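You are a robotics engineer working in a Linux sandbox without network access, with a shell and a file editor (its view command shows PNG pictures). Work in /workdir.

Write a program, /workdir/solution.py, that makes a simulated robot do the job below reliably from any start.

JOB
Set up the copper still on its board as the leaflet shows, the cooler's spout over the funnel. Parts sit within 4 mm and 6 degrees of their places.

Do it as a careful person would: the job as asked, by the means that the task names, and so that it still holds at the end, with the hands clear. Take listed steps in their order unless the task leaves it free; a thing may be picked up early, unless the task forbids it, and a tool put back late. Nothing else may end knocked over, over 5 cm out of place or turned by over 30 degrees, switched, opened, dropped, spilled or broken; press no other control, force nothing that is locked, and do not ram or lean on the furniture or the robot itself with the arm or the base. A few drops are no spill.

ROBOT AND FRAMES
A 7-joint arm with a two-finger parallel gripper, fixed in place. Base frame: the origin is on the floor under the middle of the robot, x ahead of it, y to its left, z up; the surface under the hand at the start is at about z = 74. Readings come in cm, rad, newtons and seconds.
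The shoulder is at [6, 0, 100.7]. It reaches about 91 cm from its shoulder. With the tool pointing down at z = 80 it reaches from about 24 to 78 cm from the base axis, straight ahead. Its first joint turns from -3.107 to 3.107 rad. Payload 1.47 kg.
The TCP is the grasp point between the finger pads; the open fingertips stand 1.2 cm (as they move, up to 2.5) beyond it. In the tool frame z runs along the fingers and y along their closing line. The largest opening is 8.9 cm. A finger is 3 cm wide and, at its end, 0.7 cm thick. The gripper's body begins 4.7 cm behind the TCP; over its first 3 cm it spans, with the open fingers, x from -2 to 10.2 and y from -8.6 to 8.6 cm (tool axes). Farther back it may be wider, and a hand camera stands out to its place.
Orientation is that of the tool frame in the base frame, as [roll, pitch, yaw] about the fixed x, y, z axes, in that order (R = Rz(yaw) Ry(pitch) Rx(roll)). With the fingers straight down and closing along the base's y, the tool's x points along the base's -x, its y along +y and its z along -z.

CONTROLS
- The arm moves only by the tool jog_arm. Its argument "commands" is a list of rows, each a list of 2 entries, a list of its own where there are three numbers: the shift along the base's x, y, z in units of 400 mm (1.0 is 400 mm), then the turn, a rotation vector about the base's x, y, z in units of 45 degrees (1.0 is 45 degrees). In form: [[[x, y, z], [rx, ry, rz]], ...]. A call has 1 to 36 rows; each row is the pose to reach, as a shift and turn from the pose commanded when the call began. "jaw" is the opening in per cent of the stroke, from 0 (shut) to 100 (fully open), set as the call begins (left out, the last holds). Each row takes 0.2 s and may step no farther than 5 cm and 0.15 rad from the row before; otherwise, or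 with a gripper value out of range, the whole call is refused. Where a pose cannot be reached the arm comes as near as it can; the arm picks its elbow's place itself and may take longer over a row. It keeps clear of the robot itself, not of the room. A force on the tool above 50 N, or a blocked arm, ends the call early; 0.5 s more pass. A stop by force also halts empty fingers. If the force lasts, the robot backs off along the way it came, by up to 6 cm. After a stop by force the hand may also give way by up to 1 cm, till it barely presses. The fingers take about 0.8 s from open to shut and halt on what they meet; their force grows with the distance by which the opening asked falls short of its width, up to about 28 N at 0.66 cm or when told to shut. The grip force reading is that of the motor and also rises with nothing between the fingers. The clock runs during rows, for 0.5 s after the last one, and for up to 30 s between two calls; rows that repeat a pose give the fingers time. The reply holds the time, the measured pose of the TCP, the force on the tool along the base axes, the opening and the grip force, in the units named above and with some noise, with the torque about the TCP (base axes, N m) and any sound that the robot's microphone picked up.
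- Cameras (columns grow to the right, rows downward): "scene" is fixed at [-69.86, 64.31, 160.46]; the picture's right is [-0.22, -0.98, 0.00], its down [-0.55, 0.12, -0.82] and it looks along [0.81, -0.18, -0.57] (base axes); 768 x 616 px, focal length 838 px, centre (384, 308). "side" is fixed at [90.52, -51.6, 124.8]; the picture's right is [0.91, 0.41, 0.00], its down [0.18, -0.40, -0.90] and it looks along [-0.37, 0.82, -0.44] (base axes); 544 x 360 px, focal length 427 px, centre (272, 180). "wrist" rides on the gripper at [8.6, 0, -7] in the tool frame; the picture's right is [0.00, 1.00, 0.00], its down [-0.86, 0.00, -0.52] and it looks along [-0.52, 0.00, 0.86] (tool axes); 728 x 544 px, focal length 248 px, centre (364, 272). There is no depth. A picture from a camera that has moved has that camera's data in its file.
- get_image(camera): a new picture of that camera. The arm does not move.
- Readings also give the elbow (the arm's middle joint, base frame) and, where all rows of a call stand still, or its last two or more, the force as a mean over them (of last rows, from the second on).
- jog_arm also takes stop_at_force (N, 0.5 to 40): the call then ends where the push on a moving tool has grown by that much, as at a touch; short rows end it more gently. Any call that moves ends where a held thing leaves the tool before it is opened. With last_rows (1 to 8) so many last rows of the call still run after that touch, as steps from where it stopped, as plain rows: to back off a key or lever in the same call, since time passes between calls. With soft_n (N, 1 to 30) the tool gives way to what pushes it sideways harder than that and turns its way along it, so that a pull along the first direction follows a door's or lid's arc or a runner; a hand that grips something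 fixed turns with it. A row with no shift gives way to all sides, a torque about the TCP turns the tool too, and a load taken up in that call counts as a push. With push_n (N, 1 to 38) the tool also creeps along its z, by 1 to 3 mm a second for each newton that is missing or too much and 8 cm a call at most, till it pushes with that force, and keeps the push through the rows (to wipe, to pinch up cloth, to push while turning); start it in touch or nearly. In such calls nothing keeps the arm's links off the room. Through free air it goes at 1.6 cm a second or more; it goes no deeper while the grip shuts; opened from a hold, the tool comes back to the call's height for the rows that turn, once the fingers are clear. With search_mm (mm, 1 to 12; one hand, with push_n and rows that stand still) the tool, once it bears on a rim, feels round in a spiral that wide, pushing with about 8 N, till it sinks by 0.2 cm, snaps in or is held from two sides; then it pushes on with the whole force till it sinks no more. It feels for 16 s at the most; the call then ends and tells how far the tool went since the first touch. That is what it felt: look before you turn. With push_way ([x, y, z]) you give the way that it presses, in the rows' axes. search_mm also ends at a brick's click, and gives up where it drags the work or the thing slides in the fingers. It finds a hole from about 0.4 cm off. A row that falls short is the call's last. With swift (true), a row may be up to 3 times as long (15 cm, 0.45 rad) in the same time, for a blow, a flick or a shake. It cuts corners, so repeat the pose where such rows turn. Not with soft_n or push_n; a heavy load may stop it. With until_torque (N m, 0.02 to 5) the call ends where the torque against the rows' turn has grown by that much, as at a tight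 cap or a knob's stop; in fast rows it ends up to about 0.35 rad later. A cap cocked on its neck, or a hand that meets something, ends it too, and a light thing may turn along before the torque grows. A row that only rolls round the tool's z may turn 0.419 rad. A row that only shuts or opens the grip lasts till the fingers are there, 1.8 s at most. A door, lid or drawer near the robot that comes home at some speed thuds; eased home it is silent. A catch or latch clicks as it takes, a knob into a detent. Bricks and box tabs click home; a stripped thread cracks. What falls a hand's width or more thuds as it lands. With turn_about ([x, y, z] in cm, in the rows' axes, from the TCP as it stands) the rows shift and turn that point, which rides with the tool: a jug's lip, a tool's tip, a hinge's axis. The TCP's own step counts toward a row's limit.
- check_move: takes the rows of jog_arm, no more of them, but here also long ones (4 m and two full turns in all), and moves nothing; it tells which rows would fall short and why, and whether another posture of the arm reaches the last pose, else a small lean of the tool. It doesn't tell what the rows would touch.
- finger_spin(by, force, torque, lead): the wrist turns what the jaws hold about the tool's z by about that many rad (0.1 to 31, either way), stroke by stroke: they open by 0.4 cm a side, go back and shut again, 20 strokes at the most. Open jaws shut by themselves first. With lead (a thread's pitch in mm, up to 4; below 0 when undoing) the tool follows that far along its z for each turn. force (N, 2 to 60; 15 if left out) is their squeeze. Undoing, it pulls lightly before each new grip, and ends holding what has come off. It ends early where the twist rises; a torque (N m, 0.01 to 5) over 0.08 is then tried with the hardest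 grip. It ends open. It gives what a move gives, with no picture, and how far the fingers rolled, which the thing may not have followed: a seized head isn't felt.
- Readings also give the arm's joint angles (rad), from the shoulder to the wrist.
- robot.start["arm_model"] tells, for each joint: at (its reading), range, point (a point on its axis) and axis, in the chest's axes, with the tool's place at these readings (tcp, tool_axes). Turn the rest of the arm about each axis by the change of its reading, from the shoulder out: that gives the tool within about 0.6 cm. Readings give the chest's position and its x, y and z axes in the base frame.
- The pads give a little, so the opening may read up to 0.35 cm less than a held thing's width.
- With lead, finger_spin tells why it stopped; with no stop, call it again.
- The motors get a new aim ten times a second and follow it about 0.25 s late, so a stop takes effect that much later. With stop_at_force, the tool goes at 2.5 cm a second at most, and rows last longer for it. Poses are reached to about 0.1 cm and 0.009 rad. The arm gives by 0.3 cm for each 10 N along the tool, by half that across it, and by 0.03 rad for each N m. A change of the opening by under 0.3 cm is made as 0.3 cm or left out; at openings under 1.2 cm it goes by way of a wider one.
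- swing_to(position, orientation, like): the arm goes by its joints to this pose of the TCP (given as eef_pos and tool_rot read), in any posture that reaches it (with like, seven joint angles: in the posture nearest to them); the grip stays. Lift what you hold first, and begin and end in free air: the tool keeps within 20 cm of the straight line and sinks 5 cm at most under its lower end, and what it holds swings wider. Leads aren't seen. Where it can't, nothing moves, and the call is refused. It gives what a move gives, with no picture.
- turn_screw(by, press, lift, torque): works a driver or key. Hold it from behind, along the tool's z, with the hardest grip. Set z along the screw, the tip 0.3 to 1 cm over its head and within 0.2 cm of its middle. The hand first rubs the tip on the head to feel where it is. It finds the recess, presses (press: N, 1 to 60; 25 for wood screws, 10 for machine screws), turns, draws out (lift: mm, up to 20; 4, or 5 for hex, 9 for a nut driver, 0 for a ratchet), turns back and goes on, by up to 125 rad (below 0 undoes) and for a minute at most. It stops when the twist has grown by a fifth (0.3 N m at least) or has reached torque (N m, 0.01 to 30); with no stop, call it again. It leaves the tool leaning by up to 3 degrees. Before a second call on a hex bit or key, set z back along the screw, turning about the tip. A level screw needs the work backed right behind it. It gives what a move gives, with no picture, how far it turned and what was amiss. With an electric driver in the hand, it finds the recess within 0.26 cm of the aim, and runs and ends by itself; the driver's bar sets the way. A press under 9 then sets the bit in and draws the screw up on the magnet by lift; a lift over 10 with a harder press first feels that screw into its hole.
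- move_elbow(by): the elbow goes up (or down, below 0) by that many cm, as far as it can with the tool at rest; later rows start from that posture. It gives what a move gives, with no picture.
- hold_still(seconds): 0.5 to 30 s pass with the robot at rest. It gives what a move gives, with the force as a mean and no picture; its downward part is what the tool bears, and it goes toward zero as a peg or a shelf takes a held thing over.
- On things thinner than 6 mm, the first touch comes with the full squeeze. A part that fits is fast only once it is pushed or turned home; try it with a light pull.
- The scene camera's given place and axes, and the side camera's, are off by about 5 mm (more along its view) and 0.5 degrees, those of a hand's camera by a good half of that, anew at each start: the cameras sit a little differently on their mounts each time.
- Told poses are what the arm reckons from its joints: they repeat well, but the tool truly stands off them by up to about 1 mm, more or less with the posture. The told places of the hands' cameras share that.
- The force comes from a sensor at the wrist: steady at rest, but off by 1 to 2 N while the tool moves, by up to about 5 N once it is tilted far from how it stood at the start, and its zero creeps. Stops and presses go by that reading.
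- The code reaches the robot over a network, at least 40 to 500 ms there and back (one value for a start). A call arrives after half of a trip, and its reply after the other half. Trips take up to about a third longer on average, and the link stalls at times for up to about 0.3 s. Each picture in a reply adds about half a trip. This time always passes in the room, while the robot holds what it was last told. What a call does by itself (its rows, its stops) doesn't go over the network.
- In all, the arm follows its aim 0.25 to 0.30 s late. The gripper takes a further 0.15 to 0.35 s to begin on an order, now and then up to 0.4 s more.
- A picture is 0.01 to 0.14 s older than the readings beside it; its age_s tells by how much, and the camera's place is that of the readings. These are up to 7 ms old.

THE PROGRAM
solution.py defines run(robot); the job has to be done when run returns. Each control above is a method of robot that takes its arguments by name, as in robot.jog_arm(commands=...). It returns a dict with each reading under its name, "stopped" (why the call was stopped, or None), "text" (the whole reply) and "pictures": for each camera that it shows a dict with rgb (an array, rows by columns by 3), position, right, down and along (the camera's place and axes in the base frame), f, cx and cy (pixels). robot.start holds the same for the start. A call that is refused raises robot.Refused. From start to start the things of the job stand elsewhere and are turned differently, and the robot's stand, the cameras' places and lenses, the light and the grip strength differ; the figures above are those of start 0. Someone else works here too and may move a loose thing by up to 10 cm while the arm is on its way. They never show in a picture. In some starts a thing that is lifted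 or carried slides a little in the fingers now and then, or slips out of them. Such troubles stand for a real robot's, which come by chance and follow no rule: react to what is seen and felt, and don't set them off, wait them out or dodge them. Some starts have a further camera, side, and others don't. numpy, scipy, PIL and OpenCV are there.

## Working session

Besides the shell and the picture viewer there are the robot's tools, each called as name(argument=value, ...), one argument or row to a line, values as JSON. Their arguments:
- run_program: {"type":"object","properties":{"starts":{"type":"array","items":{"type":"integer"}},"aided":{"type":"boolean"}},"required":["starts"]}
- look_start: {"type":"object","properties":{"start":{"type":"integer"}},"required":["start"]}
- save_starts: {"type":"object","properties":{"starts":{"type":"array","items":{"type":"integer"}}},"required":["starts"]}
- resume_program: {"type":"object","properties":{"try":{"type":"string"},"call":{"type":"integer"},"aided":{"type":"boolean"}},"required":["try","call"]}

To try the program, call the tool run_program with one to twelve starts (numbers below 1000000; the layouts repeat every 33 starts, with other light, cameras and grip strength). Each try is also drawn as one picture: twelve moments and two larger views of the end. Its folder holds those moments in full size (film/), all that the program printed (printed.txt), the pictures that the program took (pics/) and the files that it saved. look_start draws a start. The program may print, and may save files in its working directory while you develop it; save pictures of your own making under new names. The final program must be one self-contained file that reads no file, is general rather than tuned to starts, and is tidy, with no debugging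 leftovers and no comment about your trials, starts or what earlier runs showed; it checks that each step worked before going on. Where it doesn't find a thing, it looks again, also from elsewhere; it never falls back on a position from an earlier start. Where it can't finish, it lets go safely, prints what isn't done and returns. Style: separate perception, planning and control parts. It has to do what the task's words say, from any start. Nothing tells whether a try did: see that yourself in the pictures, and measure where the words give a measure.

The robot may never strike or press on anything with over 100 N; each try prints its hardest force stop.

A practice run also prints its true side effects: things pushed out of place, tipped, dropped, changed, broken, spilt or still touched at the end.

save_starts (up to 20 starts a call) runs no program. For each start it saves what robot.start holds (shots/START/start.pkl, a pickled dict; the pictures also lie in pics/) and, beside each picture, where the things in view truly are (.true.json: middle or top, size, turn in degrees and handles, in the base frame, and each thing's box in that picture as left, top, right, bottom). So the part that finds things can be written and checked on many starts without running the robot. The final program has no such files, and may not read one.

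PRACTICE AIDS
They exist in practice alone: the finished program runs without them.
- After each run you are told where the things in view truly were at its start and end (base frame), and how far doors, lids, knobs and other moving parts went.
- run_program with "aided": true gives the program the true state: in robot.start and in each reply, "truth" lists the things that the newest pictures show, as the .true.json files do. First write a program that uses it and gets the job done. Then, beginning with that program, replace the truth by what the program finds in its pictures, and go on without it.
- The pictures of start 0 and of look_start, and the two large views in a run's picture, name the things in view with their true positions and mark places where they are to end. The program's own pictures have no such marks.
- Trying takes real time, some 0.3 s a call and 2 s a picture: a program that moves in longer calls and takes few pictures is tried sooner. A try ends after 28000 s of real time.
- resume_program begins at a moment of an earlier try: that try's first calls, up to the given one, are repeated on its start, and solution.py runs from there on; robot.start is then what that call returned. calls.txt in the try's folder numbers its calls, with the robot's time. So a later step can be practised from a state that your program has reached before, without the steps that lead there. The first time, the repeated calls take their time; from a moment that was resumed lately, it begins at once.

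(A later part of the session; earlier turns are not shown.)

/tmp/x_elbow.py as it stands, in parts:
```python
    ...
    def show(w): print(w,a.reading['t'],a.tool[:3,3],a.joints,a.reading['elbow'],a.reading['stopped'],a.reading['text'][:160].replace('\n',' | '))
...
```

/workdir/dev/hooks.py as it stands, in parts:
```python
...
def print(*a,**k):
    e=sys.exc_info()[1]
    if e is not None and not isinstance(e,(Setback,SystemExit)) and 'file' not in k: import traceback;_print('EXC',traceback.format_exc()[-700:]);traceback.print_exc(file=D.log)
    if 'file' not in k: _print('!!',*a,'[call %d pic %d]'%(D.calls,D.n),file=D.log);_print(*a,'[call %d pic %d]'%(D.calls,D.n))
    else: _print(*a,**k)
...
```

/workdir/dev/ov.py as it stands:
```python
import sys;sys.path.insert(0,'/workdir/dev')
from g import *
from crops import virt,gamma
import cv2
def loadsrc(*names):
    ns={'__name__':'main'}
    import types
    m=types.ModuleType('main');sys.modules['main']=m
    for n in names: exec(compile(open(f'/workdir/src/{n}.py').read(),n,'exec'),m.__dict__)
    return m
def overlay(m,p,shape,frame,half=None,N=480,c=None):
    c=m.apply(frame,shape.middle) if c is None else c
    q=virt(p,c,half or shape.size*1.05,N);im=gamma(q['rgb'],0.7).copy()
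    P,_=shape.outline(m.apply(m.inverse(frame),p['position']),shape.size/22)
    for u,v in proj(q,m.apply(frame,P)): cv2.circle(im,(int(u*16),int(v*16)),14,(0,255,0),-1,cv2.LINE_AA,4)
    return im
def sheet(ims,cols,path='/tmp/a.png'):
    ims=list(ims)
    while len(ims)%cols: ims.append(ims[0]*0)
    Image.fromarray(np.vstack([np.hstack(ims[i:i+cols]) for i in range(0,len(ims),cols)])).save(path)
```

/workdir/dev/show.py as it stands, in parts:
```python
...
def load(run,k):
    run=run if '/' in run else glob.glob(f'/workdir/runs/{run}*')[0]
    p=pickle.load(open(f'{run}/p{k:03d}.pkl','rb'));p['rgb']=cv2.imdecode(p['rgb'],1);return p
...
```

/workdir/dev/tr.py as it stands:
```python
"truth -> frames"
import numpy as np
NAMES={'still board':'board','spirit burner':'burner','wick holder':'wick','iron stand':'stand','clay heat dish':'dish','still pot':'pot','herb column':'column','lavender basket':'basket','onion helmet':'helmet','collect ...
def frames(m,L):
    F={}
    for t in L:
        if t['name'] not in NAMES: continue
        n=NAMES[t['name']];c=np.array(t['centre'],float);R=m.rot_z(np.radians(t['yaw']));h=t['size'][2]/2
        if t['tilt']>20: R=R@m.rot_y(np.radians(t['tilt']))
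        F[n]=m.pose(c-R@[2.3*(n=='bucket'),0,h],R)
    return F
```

run_program(
  starts=[408,409,410,411,412,413,414,415,416,417,418,419],
  aided=true,
)

```text
start 408: the simulator could not run this start; take another

start 409: the simulator could not run this start; take another

start 410: the program did not end by itself; ended at 522 s after 153 calls; force stops 0; side effects: none; picture: runs/032_start410/film.png
truly, at the start (base frame, cm): still board middle [60.4, 30.1, 75.1], turned -42.0 degrees; spirit burner middle [19.0, 34.3, 76.1], turned 156.0 degrees; wick holder middle [36.2, 42.2, 75.7], turned 147.0 degrees; iron stand middle [41.3, 61.5, 77.9], turned -72.0 degrees; clay heat dish middle [26.4, 51.6, 75.0], turned -81.0 degrees; still pot middle [30.9, 27.8, 78.2], turned 58.0 degrees; herb column middle [47.7, 20.6, 76.9], turned -138.0 degrees; lavender basket middle [59.9, 12.4, 77.0], turned 36.0 degrees; onion helmet middle [51.1, 3.5, 77.7], turned 43.0 degrees; collecting flask middle [65.0, 5.1, 76.8], turned -111.0 degrees; enamel funnel middle [58.4, -5.2, 75.9], turned 55.0 degrees; cooler pedestal middle [83.1, 9.9, 78.6], turned -165.0 degrees; cooler bucket middle [76.0, -1.7, 78.3], turned -42.0 degrees; cooling coil middle [70.4, -10.8, 79.8], turned -49.0 degrees; swan neck pipe middle [83.6, -9.7, 80.1], turned -135.0 degrees; dial thermometer middle [40.1, 13.2, 76.1], turned -45.0 degrees
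truly, at the end (base frame, cm): still board middle [60.4, 30.1, 75.1], turned -42.0 degrees; spirit burner middle [51.2, 38.5, 77.7], turned 128.0 degrees; wick holder middle [51.2, 38.6, 80.1], turned 135.0 degrees; iron stand middle [51.2, 38.6, 79.5], turned -42.0 degrees; clay heat dish middle [51.3, 38.5, 83.8], turned -169.0 degrees; still pot middle [51.2, 38.6, 88.0], turned 60.0 degrees; herb column middle [51.2, 38.6, 93.9], turned -120.0 degrees; lavender basket middle [51.2, 38.6, 95.6], turned 68.0 degrees; onion helmet middle [-5.1, 111.7, 77.6], turned -178.0 degrees; collecting flask middle [65.0, 5.1, 76.8], turned -111.0 degrees; enamel funnel middle [58.4, -5.2, 75.9], turned 55.0 degrees; cooler pedestal middle [83.1, 9.9, 78.6], turned -165.0 degrees; cooler bucket middle [76.0, -1.7, 78.3], turned -42.0 degrees; cooling coil middle [70.4, -10.8, 79.8], turned -49.0 degrees; swan neck pipe middle [83.6, -9.7, 80.1], turned -135.0 degrees; dial thermometer middle [40.1, 13.2, 76.1], turned -45.0 degrees
DROP stand early from [41.15 61.32 85.97] [call 50 pic 15]
Setback: test drop stand. [call 50 pic 15]
DROP helmet any from [ 41.66  30.5  100.61] [call 123 pic 35]
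Setback: test drop helmet. [call 123 pic 35]

start 411: the program ran to its end; ended at 852 s after 287 calls; force stops 0; side effects: none; picture: runs/032_start411/film.png
truly, at the start (base frame, cm): still board middle [59.0, -17.9, 75.1], turned -94.0 degrees; spirit burner middle [42.1, -6.7, 76.1], turned -25.0 degrees; wick holder middle [34.0, 17.8, 75.7], turned 159.0 degrees; iron stand middle [70.0, 16.1, 77.9], turned 176.0 degrees; clay heat dish middle [49.4, 29.3, 75.0], turned -8.0 degrees; still pot middle [38.4, 6.6, 78.2], turned -87.0 degrees; herb column middle [44.9, -15.2, 76.9], turned 174.0 degrees; lavender basket middle [42.7, -23.8, 77.0], turned -83.0 degrees; onion helmet middle [43.5, -34.8, 77.7], turned -94.0 degrees; collecting flask middle [31.5, -28.6, 76.8], turned 62.0 degrees; enamel funnel middle [32.7, -19.0, 76.3], turned -90.0 degrees; cooler pedestal middle [58.2, -45.3, 78.6], turned 161.0 degrees; cooler bucket middle [44.0, -48.4, 78.3], turned -108.0 degrees; cooling coil middle [30.6, -45.9, 79.8], turned 128.0 degrees; swan neck pipe middle [47.2, -61.0, 80.1], turned 180.0 degrees; dial thermometer middle [50.8, 9.9, 75.7], turned -88.0 degrees
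truly, at the end (base frame, cm): still board middle [59.0, -17.9, 75.1], turned -94.0 degrees; spirit burner middle [60.0, -5.4, 77.7], turned 14.0 degrees; wick holder middle [60.0, -5.4, 80.1], turned 79.0 degrees; iron stand middle [59.9, -5.5, 79.5], turned 176.0 degrees; clay heat dish middle [59.9, -5.4, 83.8], turned -58.0 degrees; still pot middle [60.0, -5.4, 88.0], turned -106.0 degrees; herb column middle [60.0, -5.4, 93.9], turned -176.0 degrees; lavender basket middle [60.0, -5.3, 95.6], turned -56.0 degrees; onion helmet middle [60.1, -5.4, 99.3], turned -50.0 degrees; collecting flask middle [57.9, -33.5, 78.4], turned 73.0 degrees; enamel funnel middle [57.9, -33.5, 81.6], turned -70.0 degrees; cooler pedestal middle [58.5, -24.9, 80.2], turned 172.0 degrees; cooler bucket middle [58.4, -27.1, 88.5], turned -94.0 degrees; cooling coil middle [58.7, -24.8, 91.1], turned 172.0 degrees; swan neck pipe middle [59.5, -15.1, 101.4], turned -94.0 degrees; dial thermometer middle [60.1, -5.4, 106.5], turned -167.0 degrees
Setback: the fingers missed the flask. [call 119 pic 33]
DROP funnel any from [ 50.67 -29.14  82.54] [call 152 pic 40]
Setback: test drop funnel. [call 152 pic 40]
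DROP bucket early from [ 48.99 -37.25  88.97] [call 189 pic 50]
Setback: test drop bucket. [call 189 pic 50]
aside bucket [call 208 pic 56]
The still is set up. [call 287 pic 79]
real 3442s [call 287 pic 79]

start 412: the program ran to its end; ended at 986 s after 283 calls; force stops 0; side effects: al stool was dropped, not set down; al pot was dropped, not set down; al worm was dropped, not set down; picture: runs/032_start412/film.png
truly, at the start (base frame, cm): still board middle [55.3, 38.3, 75.1], turned -53.0 degrees; spirit burner middle [49.7, 3.0, 76.1], turned -134.0 degrees; wick holder middle [43.1, 18.6, 75.7], turned -32.0 degrees; iron stand middle [35.0, 63.4, 77.9], turned 56.0 degrees; clay heat dish middle [18.5, 68.6, 75.0], turned 128.0 degrees; still pot middle [21.7, 48.2, 78.2], turned -42.0 degrees; herb column middle [29.5, 39.3, 76.9], turned 30.0 degrees; lavender basket middle [48.4, 23.8, 77.0], turned -57.0 degrees; onion helmet middle [54.1, 14.7, 77.7], turned -53.0 degrees; collecting flask middle [76.0, 23.3, 76.8], turned -133.0 degrees; enamel funnel middle [26.2, 21.6, 75.9], turned 139.0 degrees; cooler pedestal middle [86.4, 15.5, 78.6], turned 77.0 degrees; cooler bucket middle [66.3, 5.9, 78.3], turned -28.0 degrees; cooling coil middle [61.9, -6.7, 79.8], turned -44.0 degrees; swan neck pipe middle [76.5, -2.7, 80.1], turned -135.0 degrees; dial thermometer middle [38.6, 30.3, 75.7], turned -132.0 degrees
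truly, at the end (base frame, cm): still board middle [55.3, 38.3, 75.1], turned -53.0 degrees; spirit burner middle [47.9, 48.3, 77.7], turned -52.0 degrees; wick holder middle [47.9, 48.2, 80.1], turned -10.0 degrees; iron stand middle [47.8, 48.3, 79.5], turned 37.0 degrees; clay heat dish middle [47.8, 48.4, 83.8], turned 104.0 degrees; still pot middle [47.9, 48.3, 88.0], turned -72.0 degrees; herb column middle [47.9, 48.3, 93.9], turned 22.0 degrees; lavender basket middle [47.9, 48.2, 95.6], turned -35.0 degrees; onion helmet middle [47.9, 48.2, 99.3], turned -16.0 degrees; collecting flask middle [64.9, 25.8, 78.4], turned -126.0 degrees; enamel funnel middle [64.8, 25.8, 81.6], turned 116.0 degrees; cooler pedestal middle [59.6, 32.6, 80.2], turned 98.0 degrees; cooler bucket middle [60.9, 30.6, 88.5], turned -56.0 degrees; cooling coil middle [59.5, 32.4, 91.1], turned -129.0 degrees; swan neck pipe middle [53.7, 40.2, 101.4], turned -54.0 degrees; dial thermometer middle [47.9, 48.0, 106.5], turned -140.0 degrees
jam dish 0.39 [call 68 pic 20]
jam dish 0.39 [call 72 pic 21]
jam dish 0.58 [call 75 pic 21]
jam dish 0.42 [call 78 pic 21]
DROP pot early from [27.65 50.22 89.02] [call 91 pic 23]
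Setback: test drop pot. [call 91 pic 23]
DROP pedestal any from [59.57 32.66 88.1 ] [call 172 pic 45]
Setback: test drop pedestal. [call 172 pic 45]
DROP coil any from [54.42 29.49 97.72] [call 200 pic 53]
Setback: test drop coil. [call 200 pic 53]
jam coil 0.42 [call 224 pic 61]
jam coil 0.42 [call 228 pic 62]
jam coil 0.40 [call 231 pic 62]
jam coil 0.37 [call 234 pic 62]
jam coil 0.37 [call 237 pic 62]
jam coil 0.38 [call 240 pic 62]
jam coil 0.44 [call 243 pic 62]
jam coil 0.46 [call 246 pic 62]
The still is set up. [call 283 pic 73]
real 3644s [call 283 pic 73]

start 413: the program ran to its end; ended at 1321 s after 327 calls; force stops 0; side effects: none; picture: runs/032_start413/film.png
truly, at the start (base frame, cm): still board middle [53.2, -20.9, 75.1], turned -93.0 degrees; spirit burner middle [35.3, -6.4, 76.1], turned -106.0 degrees; wick holder middle [35.3, -20.4, 75.7], turned -62.0 degrees; iron stand middle [61.6, 11.2, 77.9], turned -142.0 degrees; clay heat dish middle [42.7, 29.3, 75.0], turned -126.0 degrees; still pot middle [39.2, 10.7, 78.2], turned -12.0 degrees; herb column middle [37.0, -14.2, 76.9], turned -95.0 degrees; lavender basket middle [39.1, -27.2, 77.0], turned -88.0 degrees; onion helmet middle [37.6, -37.1, 77.7], turned 101.0 degrees; collecting flask middle [28.0, -39.0, 76.8], turned -94.0 degrees; enamel funnel middle [25.9, -2.9, 75.4], turned -176.0 degrees; cooler pedestal middle [57.3, -49.3, 78.6], turned -37.0 degrees; cooler bucket middle [39.6, -51.8, 78.3], turned 173.0 degrees; cooling coil middle [42.5, -74.1, 79.8], turned 41.0 degrees; swan neck pipe middle [42.2, -61.0, 80.1], turned 180.0 degrees; dial thermometer middle [29.0, -27.0, 75.7], turned -89.0 degrees
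truly, at the end (base frame, cm): still board middle [53.2, -20.9, 75.1], turned -93.0 degrees; spirit burner middle [54.1, -8.4, 77.7], turned -48.0 degrees; wick holder middle [54.1, -8.5, 80.1], turned -160.0 degrees; iron stand middle [54.1, -8.4, 79.5], turned -93.0 degrees; clay heat dish middle [54.0, -8.4, 83.8], turned -159.0 degrees; still pot middle [54.0, -8.3, 88.0], turned -31.0 degrees; herb column middle [53.9, -8.4, 93.9], turned -99.0 degrees; lavender basket middle [54.1, -8.3, 95.6], turned -54.0 degrees; onion helmet middle [53.9, -8.4, 99.3], turned 141.0 degrees; collecting flask middle [52.3, -36.5, 78.4], turned -67.0 degrees; enamel funnel middle [52.4, -36.5, 81.6], turned 82.0 degrees; cooler pedestal middle [52.8, -27.9, 80.2], turned -23.0 degrees; cooler bucket middle [52.6, -30.2, 88.5], turned -93.0 degrees; cooling coil middle [52.8, -27.9, 91.1], turned 67.0 degrees; swan neck pipe middle [42.7, -53.6, 75.1], turned 170.0 degrees; dial thermometer middle [29.0, -27.0, 75.7], turned -89.0 degrees
DROP wick any from [ 45.18 -14.45  82.97] [call 55 pic 15]
Setback: test drop wick. [call 55 pic 15]
aside wick [call 83 pic 21]
aside column [call 85 pic 22]
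aside wick [call 96 pic 25]
Setback: the wick is not where it was. [call 98 pic 26]
aside wick [call 129 pic 32]
DROP basket seat from [53.94 -8.4  98.77] [call 212 pic 52]
Setback: test drop basket. [call 212 pic 52]
jam bucket 0.37 [call 278 pic 72]
DROP pipe early from [ 43.39 -51.77  88.11] [call 309 pic 81]
Setback: test drop pipe. [call 309 pic 81]
NO PLAN pipe [ 41.74 -59.12  75.76] 96.42664763072811 [call 326 pic 87]
real 4192s [call 327 pic 88]

start 414: the program ran to its end; ended at 916 s after 245 calls; force stops 0; side effects: none; picture: runs/032_start414/film.png
truly, at the start (base frame, cm): still board middle [55.1, -32.1, 75.1], turned -94.0 degrees; spirit burner middle [39.7, -17.1, 76.1], turned 1.0 degrees; wick holder middle [49.8, 1.9, 75.7], turned -72.0 degrees; iron stand middle [68.0, -1.5, 77.9], turned -92.0 degrees; clay heat dish middle [55.3, 18.4, 75.0], turned -168.0 degrees; still pot middle [37.4, -4.3, 78.2], turned -86.0 degrees; herb column middle [39.9, -24.6, 76.9], turned -88.0 degrees; lavender basket middle [33.3, -63.2, 77.0], turned 102.0 degrees; onion helmet middle [39.9, -46.3, 77.7], turned -97.0 degrees; collecting flask middle [30.4, -45.0, 76.8], turned -114.0 degrees; enamel funnel middle [41.2, -35.0, 75.9], turned -173.0 degrees; cooler pedestal middle [58.2, -59.3, 78.6], turned 155.0 degrees; cooler bucket middle [45.3, -61.1, 78.3], turned -88.0 degrees; cooling coil middle [30.3, -72.8, 79.8], turned 112.0 degrees; swan neck pipe middle [47.2, -76.0, 80.1], turned 180.0 degrees; dial thermometer middle [32.7, -29.0, 76.1], turned -90.0 degrees
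truly, at the end (base frame, cm): still board middle [55.1, -32.1, 75.1], turned -94.0 degrees; spirit burner middle [56.1, -19.6, 77.7], turned 75.0 degrees; wick holder middle [56.1, -19.6, 80.1], turned -105.0 degrees; iron stand middle [56.0, -19.6, 79.5], turned 176.0 degrees; clay heat dish middle [56.0, -19.7, 83.8], turned 144.0 degrees; still pot middle [56.0, -19.6, 88.0], turned -90.0 degrees; herb column middle [56.0, -19.6, 93.9], turned -76.0 degrees; lavender basket middle [56.0, -19.7, 95.6], turned 144.0 degrees; onion helmet middle [56.1, -19.6, 99.3], turned -59.0 degrees; collecting flask middle [54.0, -47.7, 78.4], turned -103.0 degrees; enamel funnel middle [54.0, -47.7, 81.6], turned -175.0 degrees; cooler pedestal middle [54.7, -39.1, 80.2], turned 166.0 degrees; cooler bucket middle [54.6, -41.4, 88.5], turned -94.0 degrees; cooling coil middle [54.7, -39.0, 91.1], turned 153.0 degrees; swan neck pipe middle [58.5, -73.4, 75.2], turned -113.0 degrees; dial thermometer middle [32.7, -29.0, 76.1], turned -90.0 degrees
DROP burner seat from [ 55.92 -19.52  78.2 ] [call 31 pic 9]
Setback: test drop burner. [call 31 pic 9]
jam burner 0.42 [call 38 pic 11]
Setback: the arm did not get through (stopped in row 4: the held thing left the tool; the commanded pose is now the measured one). [call 75 pic 22]
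DROP helmet seat from [ 56.05 -19.67 100.6 ] [call 149 pic 42]
Setback: test drop helmet. [call 149 pic 42]
Setback: the arm did not get through (stopped in row 14: the held thing left the tool; the commanded pose is now the measured one). [call 225 pic 65]
NO PLAN pipe [ 64.15 -75.45  75.67] 95.54291374918935 [call 244 pic 71]
real 3445s [call 245 pic 72]

start 415: the program ran to its end; ended at 977 s after 257 calls; force stops 0; side effects: none; picture: runs/032_start415/film.png
truly, at the start (base frame, cm): still board middle [55.9, 30.3, 75.1], turned -52.0 degrees; spirit burner middle [26.3, 49.9, 76.1], turned -32.0 degrees; wick holder middle [28.4, 21.1, 75.7], turned 127.0 degrees; iron stand middle [43.0, 57.4, 77.9], turned 42.0 degrees; clay heat dish middle [25.9, 69.5, 75.0], turned -139.0 degrees; still pot middle [26.1, 32.8, 78.2], turned -39.0 degrees; herb column middle [43.4, 22.3, 76.9], turned -44.0 degrees; lavender basket middle [48.8, 13.5, 77.0], turned -45.0 degrees; onion helmet middle [55.3, 9.0, 77.7], turned -48.0 degrees; collecting flask middle [45.1, 6.1, 76.8], turned 78.0 degrees; enamel funnel middle [35.9, 24.9, 75.9], turned -51.0 degrees; cooler pedestal middle [86.1, 11.3, 78.6], turned -52.0 degrees; cooler bucket middle [73.6, 3.3, 78.3], turned -19.0 degrees; cooling coil middle [64.6, -9.3, 79.8], turned 8.0 degrees; swan neck pipe middle [80.1, -6.2, 80.1], turned -135.0 degrees; dial thermometer middle [59.8, -1.5, 75.7], turned 107.0 degrees
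truly, at the end (base frame, cm): still board middle [55.9, 30.3, 75.1], turned -52.0 degrees; spirit burner middle [48.2, 40.2, 77.7], turned -67.0 degrees; wick holder middle [48.2, 40.3, 80.1], turned 166.0 degrees; iron stand middle [48.2, 40.2, 79.5], turned 38.0 degrees; clay heat dish middle [48.2, 40.2, 83.8], turned 153.0 degrees; still pot middle [48.3, 40.2, 88.0], turned -63.0 degrees; herb column middle [48.3, 40.3, 93.9], turned -42.0 degrees; lavender basket middle [48.1, 40.2, 95.6], turned -1.0 degrees; onion helmet middle [48.3, 40.3, 99.3], turned -25.0 degrees; collecting flask middle [65.6, 18.0, 78.4], turned 86.0 degrees; enamel funnel middle [65.5, 18.1, 81.6], turned -77.0 degrees; cooler pedestal middle [60.3, 24.9, 80.2], turned -44.0 degrees; cooler bucket middle [61.6, 23.0, 88.5], turned -55.0 degrees; cooling coil middle [60.3, 25.0, 91.1], turned -115.0 degrees; swan neck pipe middle [54.3, 32.7, 101.4], turned -52.0 degrees; dial thermometer middle [48.3, 40.4, 106.5], turned -155.0 degrees
DROP column seat from [48.19 40.13 94.09] [call 88 pic 25]
Setback: test drop column. [call 88 pic 25]
DROP funnel seat from [65.52 17.93 83.2 ] [call 138 pic 39]
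Setback: test drop funnel. [call 138 pic 39]
DROP coil any from [57.46 23.68 97.53] [call 186 pic 52]
Setback: test drop coil. [call 186 pic 52]
aside coil [call 199 pic 58]
The still is set up. [call 257 pic 72]
real 3729s [call 257 pic 72]

start 416: the program did not end by itself; ended at 629 s after 230 calls; force stops 0; side effects: none; picture: runs/032_start416/film.png
truly, at the start (base frame, cm): still board middle [59.2, 34.1, 75.1], turned -46.0 degrees; spirit burner middle [33.9, 26.9, 76.1], turned -51.0 degrees; wick holder middle [39.2, 21.4, 75.7], turned -172.0 degrees; iron stand middle [34.4, 60.8, 77.9], turned -149.0 degrees; clay heat dish middle [13.0, 47.9, 75.0], turned -19.0 degrees; still pot middle [23.2, 33.1, 78.2], turned -144.0 degrees; herb column middle [46.7, 28.0, 76.9], turned -31.0 degrees; lavender basket middle [54.3, 20.8, 77.0], turned -25.0 degrees; onion helmet middle [58.8, 10.9, 77.7], turned -53.0 degrees; collecting flask middle [54.2, 1.6, 76.8], turned 160.0 degrees; enamel funnel middle [39.2, 9.2, 75.9], turned -127.0 degrees; cooler pedestal middle [88.6, 12.5, 78.6], turned -68.0 degrees; cooler bucket middle [72.5, 5.5, 78.3], turned -35.0 degrees; cooling coil middle [62.4, -9.8, 79.8], turned 129.0 degrees; swan neck pipe middle [80.1, -6.2, 80.1], turned -135.0 degrees; dial thermometer middle [42.8, 16.7, 75.7], turned 129.0 degrees
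truly, at the end (base frame, cm): still board middle [59.2, 34.1, 75.1], turned -46.0 degrees; spirit burner middle [50.6, 43.0, 77.7], turned -66.0 degrees; wick holder middle [50.6, 43.0, 80.1], turned -83.0 degrees; iron stand middle [50.6, 43.1, 79.5], turned 134.0 degrees; clay heat dish middle [50.6, 43.1, 83.8], turned 26.0 degrees; still pot middle [50.5, 43.2, 88.0], turned -160.0 degrees; herb column middle [50.5, 43.2, 93.9], turned -17.0 degrees; lavender basket middle [50.5, 43.1, 95.6], turned -10.0 degrees; onion helmet middle [50.6, 43.2, 99.3], turned -24.0 degrees; collecting flask middle [70.1, 22.7, 78.4], turned 174.0 degrees; enamel funnel middle [70.2, 22.7, 81.6], turned -173.0 degrees; cooler pedestal middle [103.6, -16.7, 77.0], turned 117.0 degrees; cooler bucket middle [72.5, 5.5, 78.3], turned -35.0 degrees; cooling coil middle [62.4, -9.8, 79.8], turned 129.0 degrees; swan neck pipe middle [80.1, -6.2, 80.1], turned -135.0 degrees; dial thermometer middle [42.8, 16.7, 75.7], turned 129.0 degrees
Setback: the fingers missed the wick. [call 38 pic 12]
DROP stand any from [49.21 45.37 86.09] [call 66 pic 19]
Setback: test drop stand. [call 66 pic 19]
DROP pedestal early from [81.25 11.45 89.  ] [call 174 pic 48]
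Setback: test drop pedestal. [call 174 pic 48]

start 417: the program did not end by itself; ended at 512 s after 159 calls; force stops 0; side effects: none; picture: runs/032_start417/film.png
truly, at the start (base frame, cm): still board middle [56.4, -13.2, 75.1], turned -85.0 degrees; spirit burner middle [42.7, 11.1, 76.1], turned -83.0 degrees; wick holder middle [27.9, 24.1, 75.7], turned 87.0 degrees; iron stand middle [67.2, 23.7, 77.9], turned 53.0 degrees; clay heat dish middle [38.8, 25.5, 75.0], turned 35.0 degrees; still pot middle [31.1, 7.5, 78.2], turned -14.0 degrees; herb column middle [35.8, -6.1, 76.9], turned -83.0 degrees; lavender basket middle [25.4, -22.6, 77.0], turned 27.0 degrees; onion helmet middle [35.7, -27.4, 77.7], turned 54.0 degrees; collecting flask middle [34.0, -16.5, 76.8], turned 117.0 degrees; enamel funnel middle [42.8, -44.9, 75.9], turned 71.0 degrees; cooler pedestal middle [63.5, -48.6, 78.6], turned -21.0 degrees; cooler bucket middle [41.7, -66.1, 78.3], turned -153.0 degrees; cooling coil middle [31.8, -43.1, 79.8], turned -55.0 degrees; swan neck pipe middle [42.2, -56.0, 80.1], turned 180.0 degrees; dial thermometer middle [42.5, -16.7, 75.7], turned 144.0 degrees
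truly, at the end (base frame, cm): still board middle [56.4, -13.2, 75.1], turned -85.0 degrees; spirit burner middle [55.4, -0.7, 77.7], turned -93.0 degrees; wick holder middle [55.4, -0.7, 80.1], turned 48.0 degrees; iron stand middle [55.3, -0.6, 79.5], turned 96.0 degrees; clay heat dish middle [55.3, -0.7, 83.8], turned -49.0 degrees; still pot middle [55.3, -0.7, 88.0], turned -24.0 degrees; herb column middle [55.4, -0.8, 93.9], turned -63.0 degrees; lavender basket middle [32.5, -22.0, 76.5], turned 138.0 degrees; onion helmet middle [35.8, -27.5, 77.7], turned 54.0 degrees; collecting flask middle [34.0, -16.5, 76.8], turned 117.0 degrees; enamel funnel middle [42.8, -44.9, 75.9], turned 71.0 degrees; cooler pedestal middle [63.5, -48.6, 78.6], turned -21.0 degrees; cooler bucket middle [41.7, -66.1, 78.3], turned -153.0 degrees; cooling coil middle [31.8, -43.1, 79.8], turned -55.0 degrees; swan neck pipe middle [42.2, -56.0, 80.1], turned 180.0 degrees; dial thermometer middle [42.5, -16.7, 75.7], turned 144.0 degrees
DROP basket early from [ 25.47 -22.76  94.92] [call 99 pic 28]
Setback: test drop basket. [call 99 pic 28]

start 418: the simulator could not run this start; take another

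start 419: the simulator could not run this start; take another
```

```bash
cd /workdir; free -m; for s in 410 416 417; do echo "== $s"; tail -n 14 runs/032_start$s/log.txt | cut -c1-190; done; dmesg 2>/dev/null | tail -5; ls runs | grep 032
```

```text
               total        used        free      shared  buff/cache   available
Mem:            3984         375        3186          13         654        3609
Swap:              0           0           0
== 410
  call 132 swing_to {} -> [44.61 33.02 98.03] F [-0.1  0.4 -0.2] open 0.0 19.5  q [ 0.77  0.13  0.08  1.87 -0.39  1.19  1.81]
 [pic 38 call 134 2190s]
  call 135 swing_to {} -> [ 62.77  -5.3  103.98] F [-0.4  0.3 -0.4] open 0.0 19.6  q [ 0.04 -0.05 -0.13  2.11 -0.01  0.53  0.01]
 [pic 39 call 137 2200s]
 [pic 40 call 139 2207s]
  call 140 swing_to {} -> [ 31.63  50.91 104.03] F [-0.8 -0.3 -0.9] open 0.0 19.4  q [ 0.9  -0.05  0.2   2.1   0.02  0.54 -0.02]
  call 141 swing_to {} -> [ 31.56  50.94 104.04] F [-0.7 -0.2 -0.5] open 0.0 19.2  q [ 0.9  -0.05  0.2   2.1   0.02  0.54 -0.02]
 [pic 41 call 143 2217s]
 [pic 42 call 145 2225s]
 [pic 43 call 147 2233s]
 [pic 44 call 149 2241s]
  call 150 swing_to {} -> [47.97 23.27 96.99] F [-0.1 -0.5  0. ] open 0.0 19.7  q [ 0.34  0.06  0.21  1.96 -0.11  1.16  1.99]
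  call 151 swing_to {} -> [47.97 23.26 96.96] F [-0.2 -0.5 -0.4] open 0.0 19.9  q [ 0.34  0.06  0.21  1.96 -0.11  1.16  1.99]
 [pic 45 call 153 2259s]
== 416
 [pic 61 call 210 2892s]
 [pic 62 call 212 2900s]
  call 213 swing_to {} -> [30.48 23.63 95.07] F [ 0.3  0.4 -0.8] open 0.0 21.0  q [ 1.06 -0.53 -0.42  2.59  0.09  0.96 -1.34]
  call 214 swing_to {} -> [30.45 23.69 95.04] F [ 0.4  0.5 -0.6] open 0.0 21.2  q [ 0.81 -0.49 -0.2   2.58  0.24  0.98 -1.46]
  call 215 swing_to {} -> [30.44 23.66 95.05] F [ 0.4  0.7 -0.4] open 0.0 20.9  q [ 0.61 -0.48 -0.01  2.58  0.34  1.01 -1.55]
 [pic 63 call 217 2913s]
 [pic 64 call 219 2919s]
 [pic 65 call 221 2923s]
 [pic 66 call 223 2929s]
 [pic 67 call 225 2936s]
  call 226 swing_to {} -> [ 65.71  16.55 101.94] F [ 0.9  0.3 -0.4] open 0.0 20.9  q [ 0.68  0.16 -0.43  1.9   0.12  0.59 -0.07]
  call 227 swing_to {} -> [ 65.7   16.61 101.96] F [ 0.8  0.4 -0.8] open 0.0 20.9  q [ 0.41  0.15 -0.15  1.9   0.04  0.59 -0.02]
  call 228 swing_to {} -> [ 65.71  16.58 101.96] F [ 0.9  0.1 -0.4] open 0.0 20.6  q [ 0.29  0.15 -0.02  1.9   0.01  0.59  0.  ]
 [pic 68 call 230 2948s]
== 417
  call 140 swing_to {} -> [39.93 -1.91 94.93] F [ 0.   0.  -0.1] open 0.0 16.0  q [ 0.31 -0.56 -0.49  2.6   0.04  0.95 -1.29]
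  call 141 swing_to {} -> [39.94 -1.93 94.95] F [0. 0. 0.] open 0.0 16.4  q [ 0.05 -0.5  -0.26  2.59  0.2   0.97 -1.43]
  call 142 swing_to {} -> [39.93 -1.93 95.02] F [ 0.   0.  -0.1] open 0.0 16.0  q [-0.23 -0.48  0.    2.58  0.35  1.01 -1.55]
 [pic 43 call 144 2426s]
  call 145 swing_to {} -> [37.33 13.06 95.01] F [-0.1  0.2 -0.2] open 0.0 16.0  q [ 0.4  -0.49  0.15  2.59 -0.26  0.99  1.48]
 [pic 44 call 147 2431s]
 [pic 45 call 149 2437s]
 [pic 46 call 151 2441s]
  call 152 swing_to {} -> [ 67.85   2.74 102.05] F [-0.3  0.1 -0.1] open 0.0 16.2  q [ 0.36  0.15 -0.34  1.9   0.08  0.59 -0.05]
  call 153 swing_to {} -> [ 67.85   2.84 102.04] F [-0.2 -0.1 -0.1] open 0.0 16.4  q [ 0.21  0.15 -0.18  1.9   0.04  0.59 -0.02]
 [pic 47 call 155 2450s]
  call 156 swing_to {} -> [ 58.66 -32.69 102.02] F [-0.5  0.2 -0.2] open 0.0 16.6  q [-0.35  0.15 -0.22  1.9   0.07  0.6  -0.06]
  call 157 swing_to {} -> [ 58.67 -32.69 102.03] F [-0.3  0.1  0. ] open 0.0 16.8  q [-0.49  0.15 -0.07  1.9   0.03  0.59 -0.03]
 [pic 48 call 159 2459s]
032_start408
032_start409
032_start410
032_start411
032_start412
032_start413
032_start414
032_start415
032_start416
032_start417
032_start418
032_start419
```

```bash
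cd /workdir; echo 413; tail -n 22 runs/032_start413/log.txt | cut -c1-200; echo 411; grep -n -B9 -A3 "missed the flask" runs/032_start411/log.txt | cut -c1-200; echo 416;  grep -n -B7 -A12 "missed the wick" runs/032_start416/log.txt | cut -c1-200
```

```text
413
  call 304 jog_arm {'stop_at_force': 4.0} -> [ 42.87 -61.1   84.86] F [ 0.3 -0.5  0.7] open 3.6 0.0 
  call 305 jog_arm {'jaw': 0.0} -> [ 42.85 -61.08  84.81] F [ 0.4 -0.5  0.8] open 1.2 20.6  q [-1.03  0.95 -0.09  0.98  0.25  1.14 -1.18]
  call 308 jog_arm {'jaw': 27.0} -> [ 45.59 -49.29  99.47] F [ 0.  -0.2  1.2] open 2.39 0.0  q [-0.93  0.52 -0.03  1.28  0.19  1.3  -1.31] heard: thud
  call 309 jog_arm {'jaw': 0.0} -> [ 45.66 -49.3   99.48] F [ 0.4 -0.4  1. ] open 0.0 16.1  q [-0.93  0.52 -0.03  1.27  0.19  1.3  -1.31]
!! DROP pipe early from [ 43.39 -51.77  88.11] [call 309 pic 81]
!! Setback: test drop pipe. [call 309 pic 81]
 [pic 81 call 312 4000s]
 [pic 82 call 314 4005s]
 [pic 83 call 316 4013s]
  _sight pipe sc 0.93 sup 0.72 n 490  err [0.01 0.01 0.01] lean 95.9/96 dyaw -0.2 at [ 41.7  -59.12  75.69] 6s
  call 317 swing_to {} -> [ 46.92 -50.84  97.94] F [0.6 0.1 0.8] open 0.0 16.7  q [-0.57  0.69 -0.34  1.1  -0.14  1.37  1.58]
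  call 318 swing_to {} -> [ 46.93 -50.81  98.  ] F [0.7 0.2 1. ] open 0.0 15.6  q [-0.71  0.67 -0.1   1.09 -0.29  1.39  1.65]
 [pic 84 call 320 4038s]
 [pic 85 call 322 4042s]
 [pic 86 call 324 4047s]
  _sight pipe sc 0.94 sup 0.71 n 461  err [ 0.1  -0.01  0.02] lean 96.4/96 dyaw -0.5 at [ 41.74 -59.12  75.76] 5s
  planned 42s
  call 326 swing_to {} -> [ 24.21 -37.87 119.99] F [0.6 0.5 1.3] open 0.0 16.6  q [-1.09 -0.37 -0.03  1.83 -0.01  1.38  0.01]
  planned 34s
!! NO PLAN pipe [ 41.74 -59.12  75.76] 96.42664763072811 [call 326 pic 87]
 [pic 87 call 327 4192s]
!! real 4192s [call 327 pic 88]
411
173-  at_seat helmet sc 1.08 sup 0.88 n 118 moved [ 0.01  0.01 -0.  ] 0.0deg err [ 0.03  0.02 -0.01] lean 0.0/0
174-  PLACED helmet misfit 0.18 [-0.    0.17 -0.  ] TRUE [-0.05  0.23 -0.  ] 0
175-== flask call 113 1831s tilt 0 [-0.84 38.29 80.74  0.06 -0.   -0.  ] [-0.57 61.69 82.33 -0.03  0.   -0.  ] q3 0.0
176-  call 114 jog_arm {'jaw': 54.1} -> [ 31.49 -28.55  87.71] F [-0.1  0.4 -0.1] open 4.66 0.0  q [-0.49 -0.17 -0.35  2.49 -0.07  0.81  0.  ]
177- [pic 32 call 115 1839s]
178-  follow flask sc 0.99 sup 0.79 n 188 moved [ 0.01  0.05 -0.  ] 0.0deg err [0.01 0.08 0.  ] lean 0.0/0
179-  call 116 jog_arm {'stop_at_force': 4.0} -> [ 31.45 -28.5   80.79] F [-0.2  0.3 -0.5] open 4.66 0.1 
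180-  call 117 jog_arm {'jaw': 0.0} -> [ 31.56 -28.46  80.8 ] F [-0.1  0.2 -0.5] open 0.0 22.8  q [-0.48  0.01 -0.36  2.56 -0.    0.58 -0.05]
181-  call 118 jog_arm {'jaw': 54.1} -> [ 31.56 -28.46  80.8 ] F [-0.2  0.4 -0.5] open 4.85 0.1  q [-0.48  0.01 -0.36  2.56 -0.    0.58 -0.05]
182:!! Setback: the fingers missed the flask. [call 119 pic 33]
183-  call 120 swing_to {} -> [ 31.48 -28.58  87.74] F [ 0.   0.6 -0.4] open 4.85 0.0  q [-0.65 -0.15 -0.19  2.48 -0.04  0.82 -0.03]
184- [pic 33 call 122 1861s]
185- [pic 34 call 124 1868s]
416
67-== wick call 32 1042s tilt 0 [ 0.57 39.5  78.3   0.21 -0.   -0.  ] [ 0.77 62.07 82.71 -0.    0.   -0.  ] q3 0.3
68-  call 33 jog_arm {'jaw': 51.8} -> [39.2  21.28 85.28] F [-0.6  0.1 -0.1] open 4.64 0.0  q [ 0.34 -0.07  0.23  2.48  0.02  0.73 -0.23]
69- [pic 11 call 34 1071s]
70-  follow wick sc 0.87 sup 0.66 n 88 moved [0.05 0.   0.  ] 0.0deg err [ 0.08 -0.05  0.05] lean 0.0/0
71-  call 35 jog_arm {'stop_at_force': 4.0} -> [39.32 21.37 78.32] F [ 0.1  0.1 -0.1] open 4.64 0.0 
72-  call 36 jog_arm {'jaw': 0.0} -> [39.32 21.37 78.33] F [ 0.2 -0.2  0. ] open 0.0 23.0  q [ 0.34  0.12  0.23  2.52 -0.06  0.51 -0.17]
73-  call 37 jog_arm {'jaw': 51.8} -> [39.32 21.37 78.33] F [0.2 0.1 0. ] open 4.64 0.1  q [ 0.34  0.12  0.23  2.52 -0.06  0.51 -0.17]
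74:!! Setback: the fingers missed the wick. [call 38 pic 12]
75- [pic 12 call 40 1108s]
76- [pic 13 call 42 1125s]
77- [pic 14 call 44 1144s]
78-  _sight wick sc 1.06 sup 0.82 n 125  err [ 0.05 -0.05  0.05] lean 0.0/0 at [49.05 22.55 74.  ] 2s
79-  call 45 swing_to {} -> [40.92 22.46 97.99] F [ 0.2 -0.2 -0.6] open 4.64 0.1  q [ 0.07 -0.22  0.64  2.22 -0.25  1.13  1.74]
80-  call 46 swing_to {} -> [40.91 22.42 97.96] F [ 0.3 -0.5 -0.3] open 4.64 0.1  q [ 0.27 -0.19  0.45  2.22 -0.3   1.14  1.77]
81-  call 47 swing_to {} -> [40.91 22.45 97.99] F [ 0.2  0.5 -0.7] open 4.64 0.1  q [ 0.58 -0.17  0.16  2.21 -0.36  1.16  1.82]
82-  planned 21s
83-== wick call 47 1169s tilt 0 [ 0.48 48.6  78.3  -1.27  0.    0.  ] [ 0.77 62.07 82.71 -0.    0.   -0.  ] q3 0.2
84-  call 48 jog_arm {'jaw': 51.8} -> [49.07 22.53 85.24] F [ 0.2  0.2 -0.6] open 4.64 0.0  q [ 0.49  0.21 -0.    2.14 -0.01  0.8   1.27]
85- [pic 15 call 49 1196s]
86-  follow wick sc 0.96 sup 0.75 n 87 moved [-0.01  0.03  0.  ] 0.0deg err [ 0.04 -0.02  0.05] lean 0.0/0
```

```bash
cd /workdir; echo 408; grep -A60 "test drop column" runs/032_start408/log.txt | grep -v "swing_to\|\[pic" | cut -c1-200; echo 418; grep -B6 -A60 "left the tool; the" runs/032_start418/log.txt | grep -v "swing_to\|\[pic" | cut -c1-200; echo 409;  grep -B8 -A14 "DROP coil" runs/032_start409/log.txt | cut -c1-220; cat > dev/lastt.py <<'E'
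import show,sys,glob
R=glob.glob('/workdir/runs/%s*'%sys.argv[1])[0];n=len(glob.glob(R+'/p[0-9]*.pkl'));last=None
for k in range(int(sys.argv[3]),n):
    for t in show.load(R,k)['truth'] or []:
        if show.tr.NAMES.get(t['name'],t['name'])==sys.argv[2] and (t['centre'],t['tilt'])!=last: last=(t['centre'],t['tilt']);print(k,*last)
E
python3 dev/lastt.py 032_start408 column 33;python3 dev/lastt.py 032_start418 column 24; python3 dev/lastt.py 032_start418 pot 24
```

```text
408
!! Setback: test drop column. [call 121 pic 35]
  check funnel sc 0.12 sup 0.12 n 144 moved [0.   0.01 0.  ] 0.0deg err [-31.15  77.47  74.02] lean 0.0/0
  _sight column sc 0.40 sup 0.34 n 273  err [ 78.93 233.76  86.27] lean 14.3/0 at [67.66 33.13 76.36] 81s
  _sight funnel sc 0.37 sup 0.39 n 176  err [-54.13 100.58  74.04] lean 51.3/0 at [26.14 38.71 74.75] 130s
  _sight column sc 0.26 sup 0.20 n 539  err [ 79.28 233.34  85.28] lean 23.1/0 at [66.67 32.15 75.51] 465s
  _sight funnel sc 0.13 sup 0.20 n 225  err [-75.38 125.17  73.65] lean 31.3/0 at [ 4.45 61.51 73.92] 138s
418
== column call 82 1704s tilt 0 [ 0.63 47.45 79.52 -0.37  0.    0.  ] [ 0.75 62.35 96.48  0.04  0.   -0.  ] q3 -0.0
  call 83 jog_arm {'jaw': 92.3} -> [44.36 27.87 86.51] F [-0.2  0.2  0.2] open 8.28 0.1  q [ 0.75  0.15 -0.13  2.18  0.03  0.82  0.35]
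  follow column sc 1.09 sup 0.94 n 227 moved [-0.06 -0.03 -0.  ] 0.0deg err [-0.05  0.02 -0.01] lean 0.0/0
  call 85 jog_arm {'stop_at_force': 4.0} -> [44.42 27.82 79.51] F [-0.1 -0.1 -0.3] open 8.28 0.0 
  call 86 jog_arm {'jaw': 0.0} -> [44.4  27.81 79.5 ] F [-0.2 -0.2 -0.3] open 5.68 27.8  q [ 0.73  0.29 -0.11  2.23  0.06  0.63  0.32]
  call 88 jog_arm {} -> [48.   30.42 99.98] F [ 0.4 -0.3  0. ] open 0.26 0.0 stopped in row 8: the held thing left the tool; the commande q [ 0.72  0.14 -0.1   1.77  0.02  1.22  0.35] heard: thud
!! Setback: the arm did not get through (stopped in row 8: the held thing left the tool; the commanded pose is now the measured one). [call 88 pic 26]
  call 89 jog_arm {'jaw': 0.0} -> [48.   30.42 99.97] F [ 0.5 -0.3 -0.1] open 0.0 23.2  q [ 0.72  0.14 -0.1   1.77  0.02  1.22  0.35] heard: thud, thud
  _sight column sc 0.49 sup 0.32 n 74  err [-32.99 -40.09  73.93] lean 89.5/90 at [68.83  7.56 76.81] 92s
  _sight column sc 0.30 sup 0.12 n 306  err [-32.93 -40.18  73.94] lean 90.7/90 at [69.07  7.22 76.87] 131s
  _sight column sc 0.31 sup 0.13 n 373  err [-32.98 -40.06  73.93] lean 90.6/90 at [68.99  7.39 76.86] 188s
  _sight column sc 0.29 sup 0.11 n 370  err [-32.93 -40.21  73.94] lean 90.7/90 at [69.09  7.18 76.87] 455s
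409
== coil call 252 2881s tilt 0 [-1.23 59.15 86.   -0.08 -0.   -0.  ] [-0.57 58.97 97.27 -0.01 -0.   -0.  ] q3 -0.1
  call 253 jog_arm {'jaw': 52.9} -> [ 25.61 -55.8   92.99] F [-0.1  0.2  0.1] open 4.68 0.0  q [-1.17  0.44 -0.08  1.57  0.04  1.13  0.05]
 [pic 71 call 254 2889s]
  follow coil sc 0.96 sup 0.85 n 162 moved [ 0.    0.06 -0.01] 0.0deg err [ 0.03 -0.01  0.  ] lean 0.0/0
  call 255 jog_arm {'stop_at_force': 4.0} -> [ 25.8  -55.73  86.  ] F [ 0.1  0.1 -0.1] open 4.68 0.0 
  call 256 jog_arm {'jaw': 0.0} -> [ 25.79 -55.74  86.03] F [-0.5  0.1  0. ] open 2.28 28.0  q [-1.16  0.51 -0.08  1.67  0.04  0.96  0.05]
  call 259 jog_arm {'jaw': 39.2} -> [ 55.77 -31.78 106.87] F [-0.3  0.   0. ] open 3.53 0.0  q [-0.71  0.43  0.2   1.18 -0.08  1.54  0.07] heard: thud
  call 260 jog_arm {'jaw': 0.0} -> [ 55.77 -31.78 106.85] F [-0.4 -0.1  0. ] open 0.0 22.2  q [-0.71  0.44  0.2   1.18 -0.08  1.54  0.07]
!! DROP coil seat from [ 55.71 -31.73  94.87] [call 260 pic 72]
!! Setback: test drop coil. [call 260 pic 72]
!! Setback: the arm did not get through (out of reach). [call 262 pic 72]
!! Setback: the arm did not get through (out of reach). [call 263 pic 72]
 [pic 72 call 265 2927s]
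 [pic 73 call 267 2933s]
  call 268 swing_to {} -> [ 60.85 -35.23 101.11] F [-0.3  0.7 -0.3] open 0.0 21.5  q [-0.83  0.7   0.26  0.98  0.18  1.48 -1.58]
  call 269 swing_to {} -> [ 60.83 -35.24 101.07] F [-0.3  0.7 -0.4] open 0.0 22.3  q [-0.7   0.69  0.01  0.97  0.34  1.5  -1.65]
 [pic 74 call 271 2947s]
  at_seat coil sc 0.61 sup 0.66 n 227 moved [-0.14  0.02  0.02] 0.0deg err [-0.03 -0.01 -0.01] lean 0.0/0
33 [47.9, 34.3, 76.9] 0
35 [-11.9, -200.3, -7.1] 0
24 [44.4, 27.8, 76.9] 0
26 [104.2, 49.3, 2.9] 90
24 [51.7, 42.5, 88.0] 0
```

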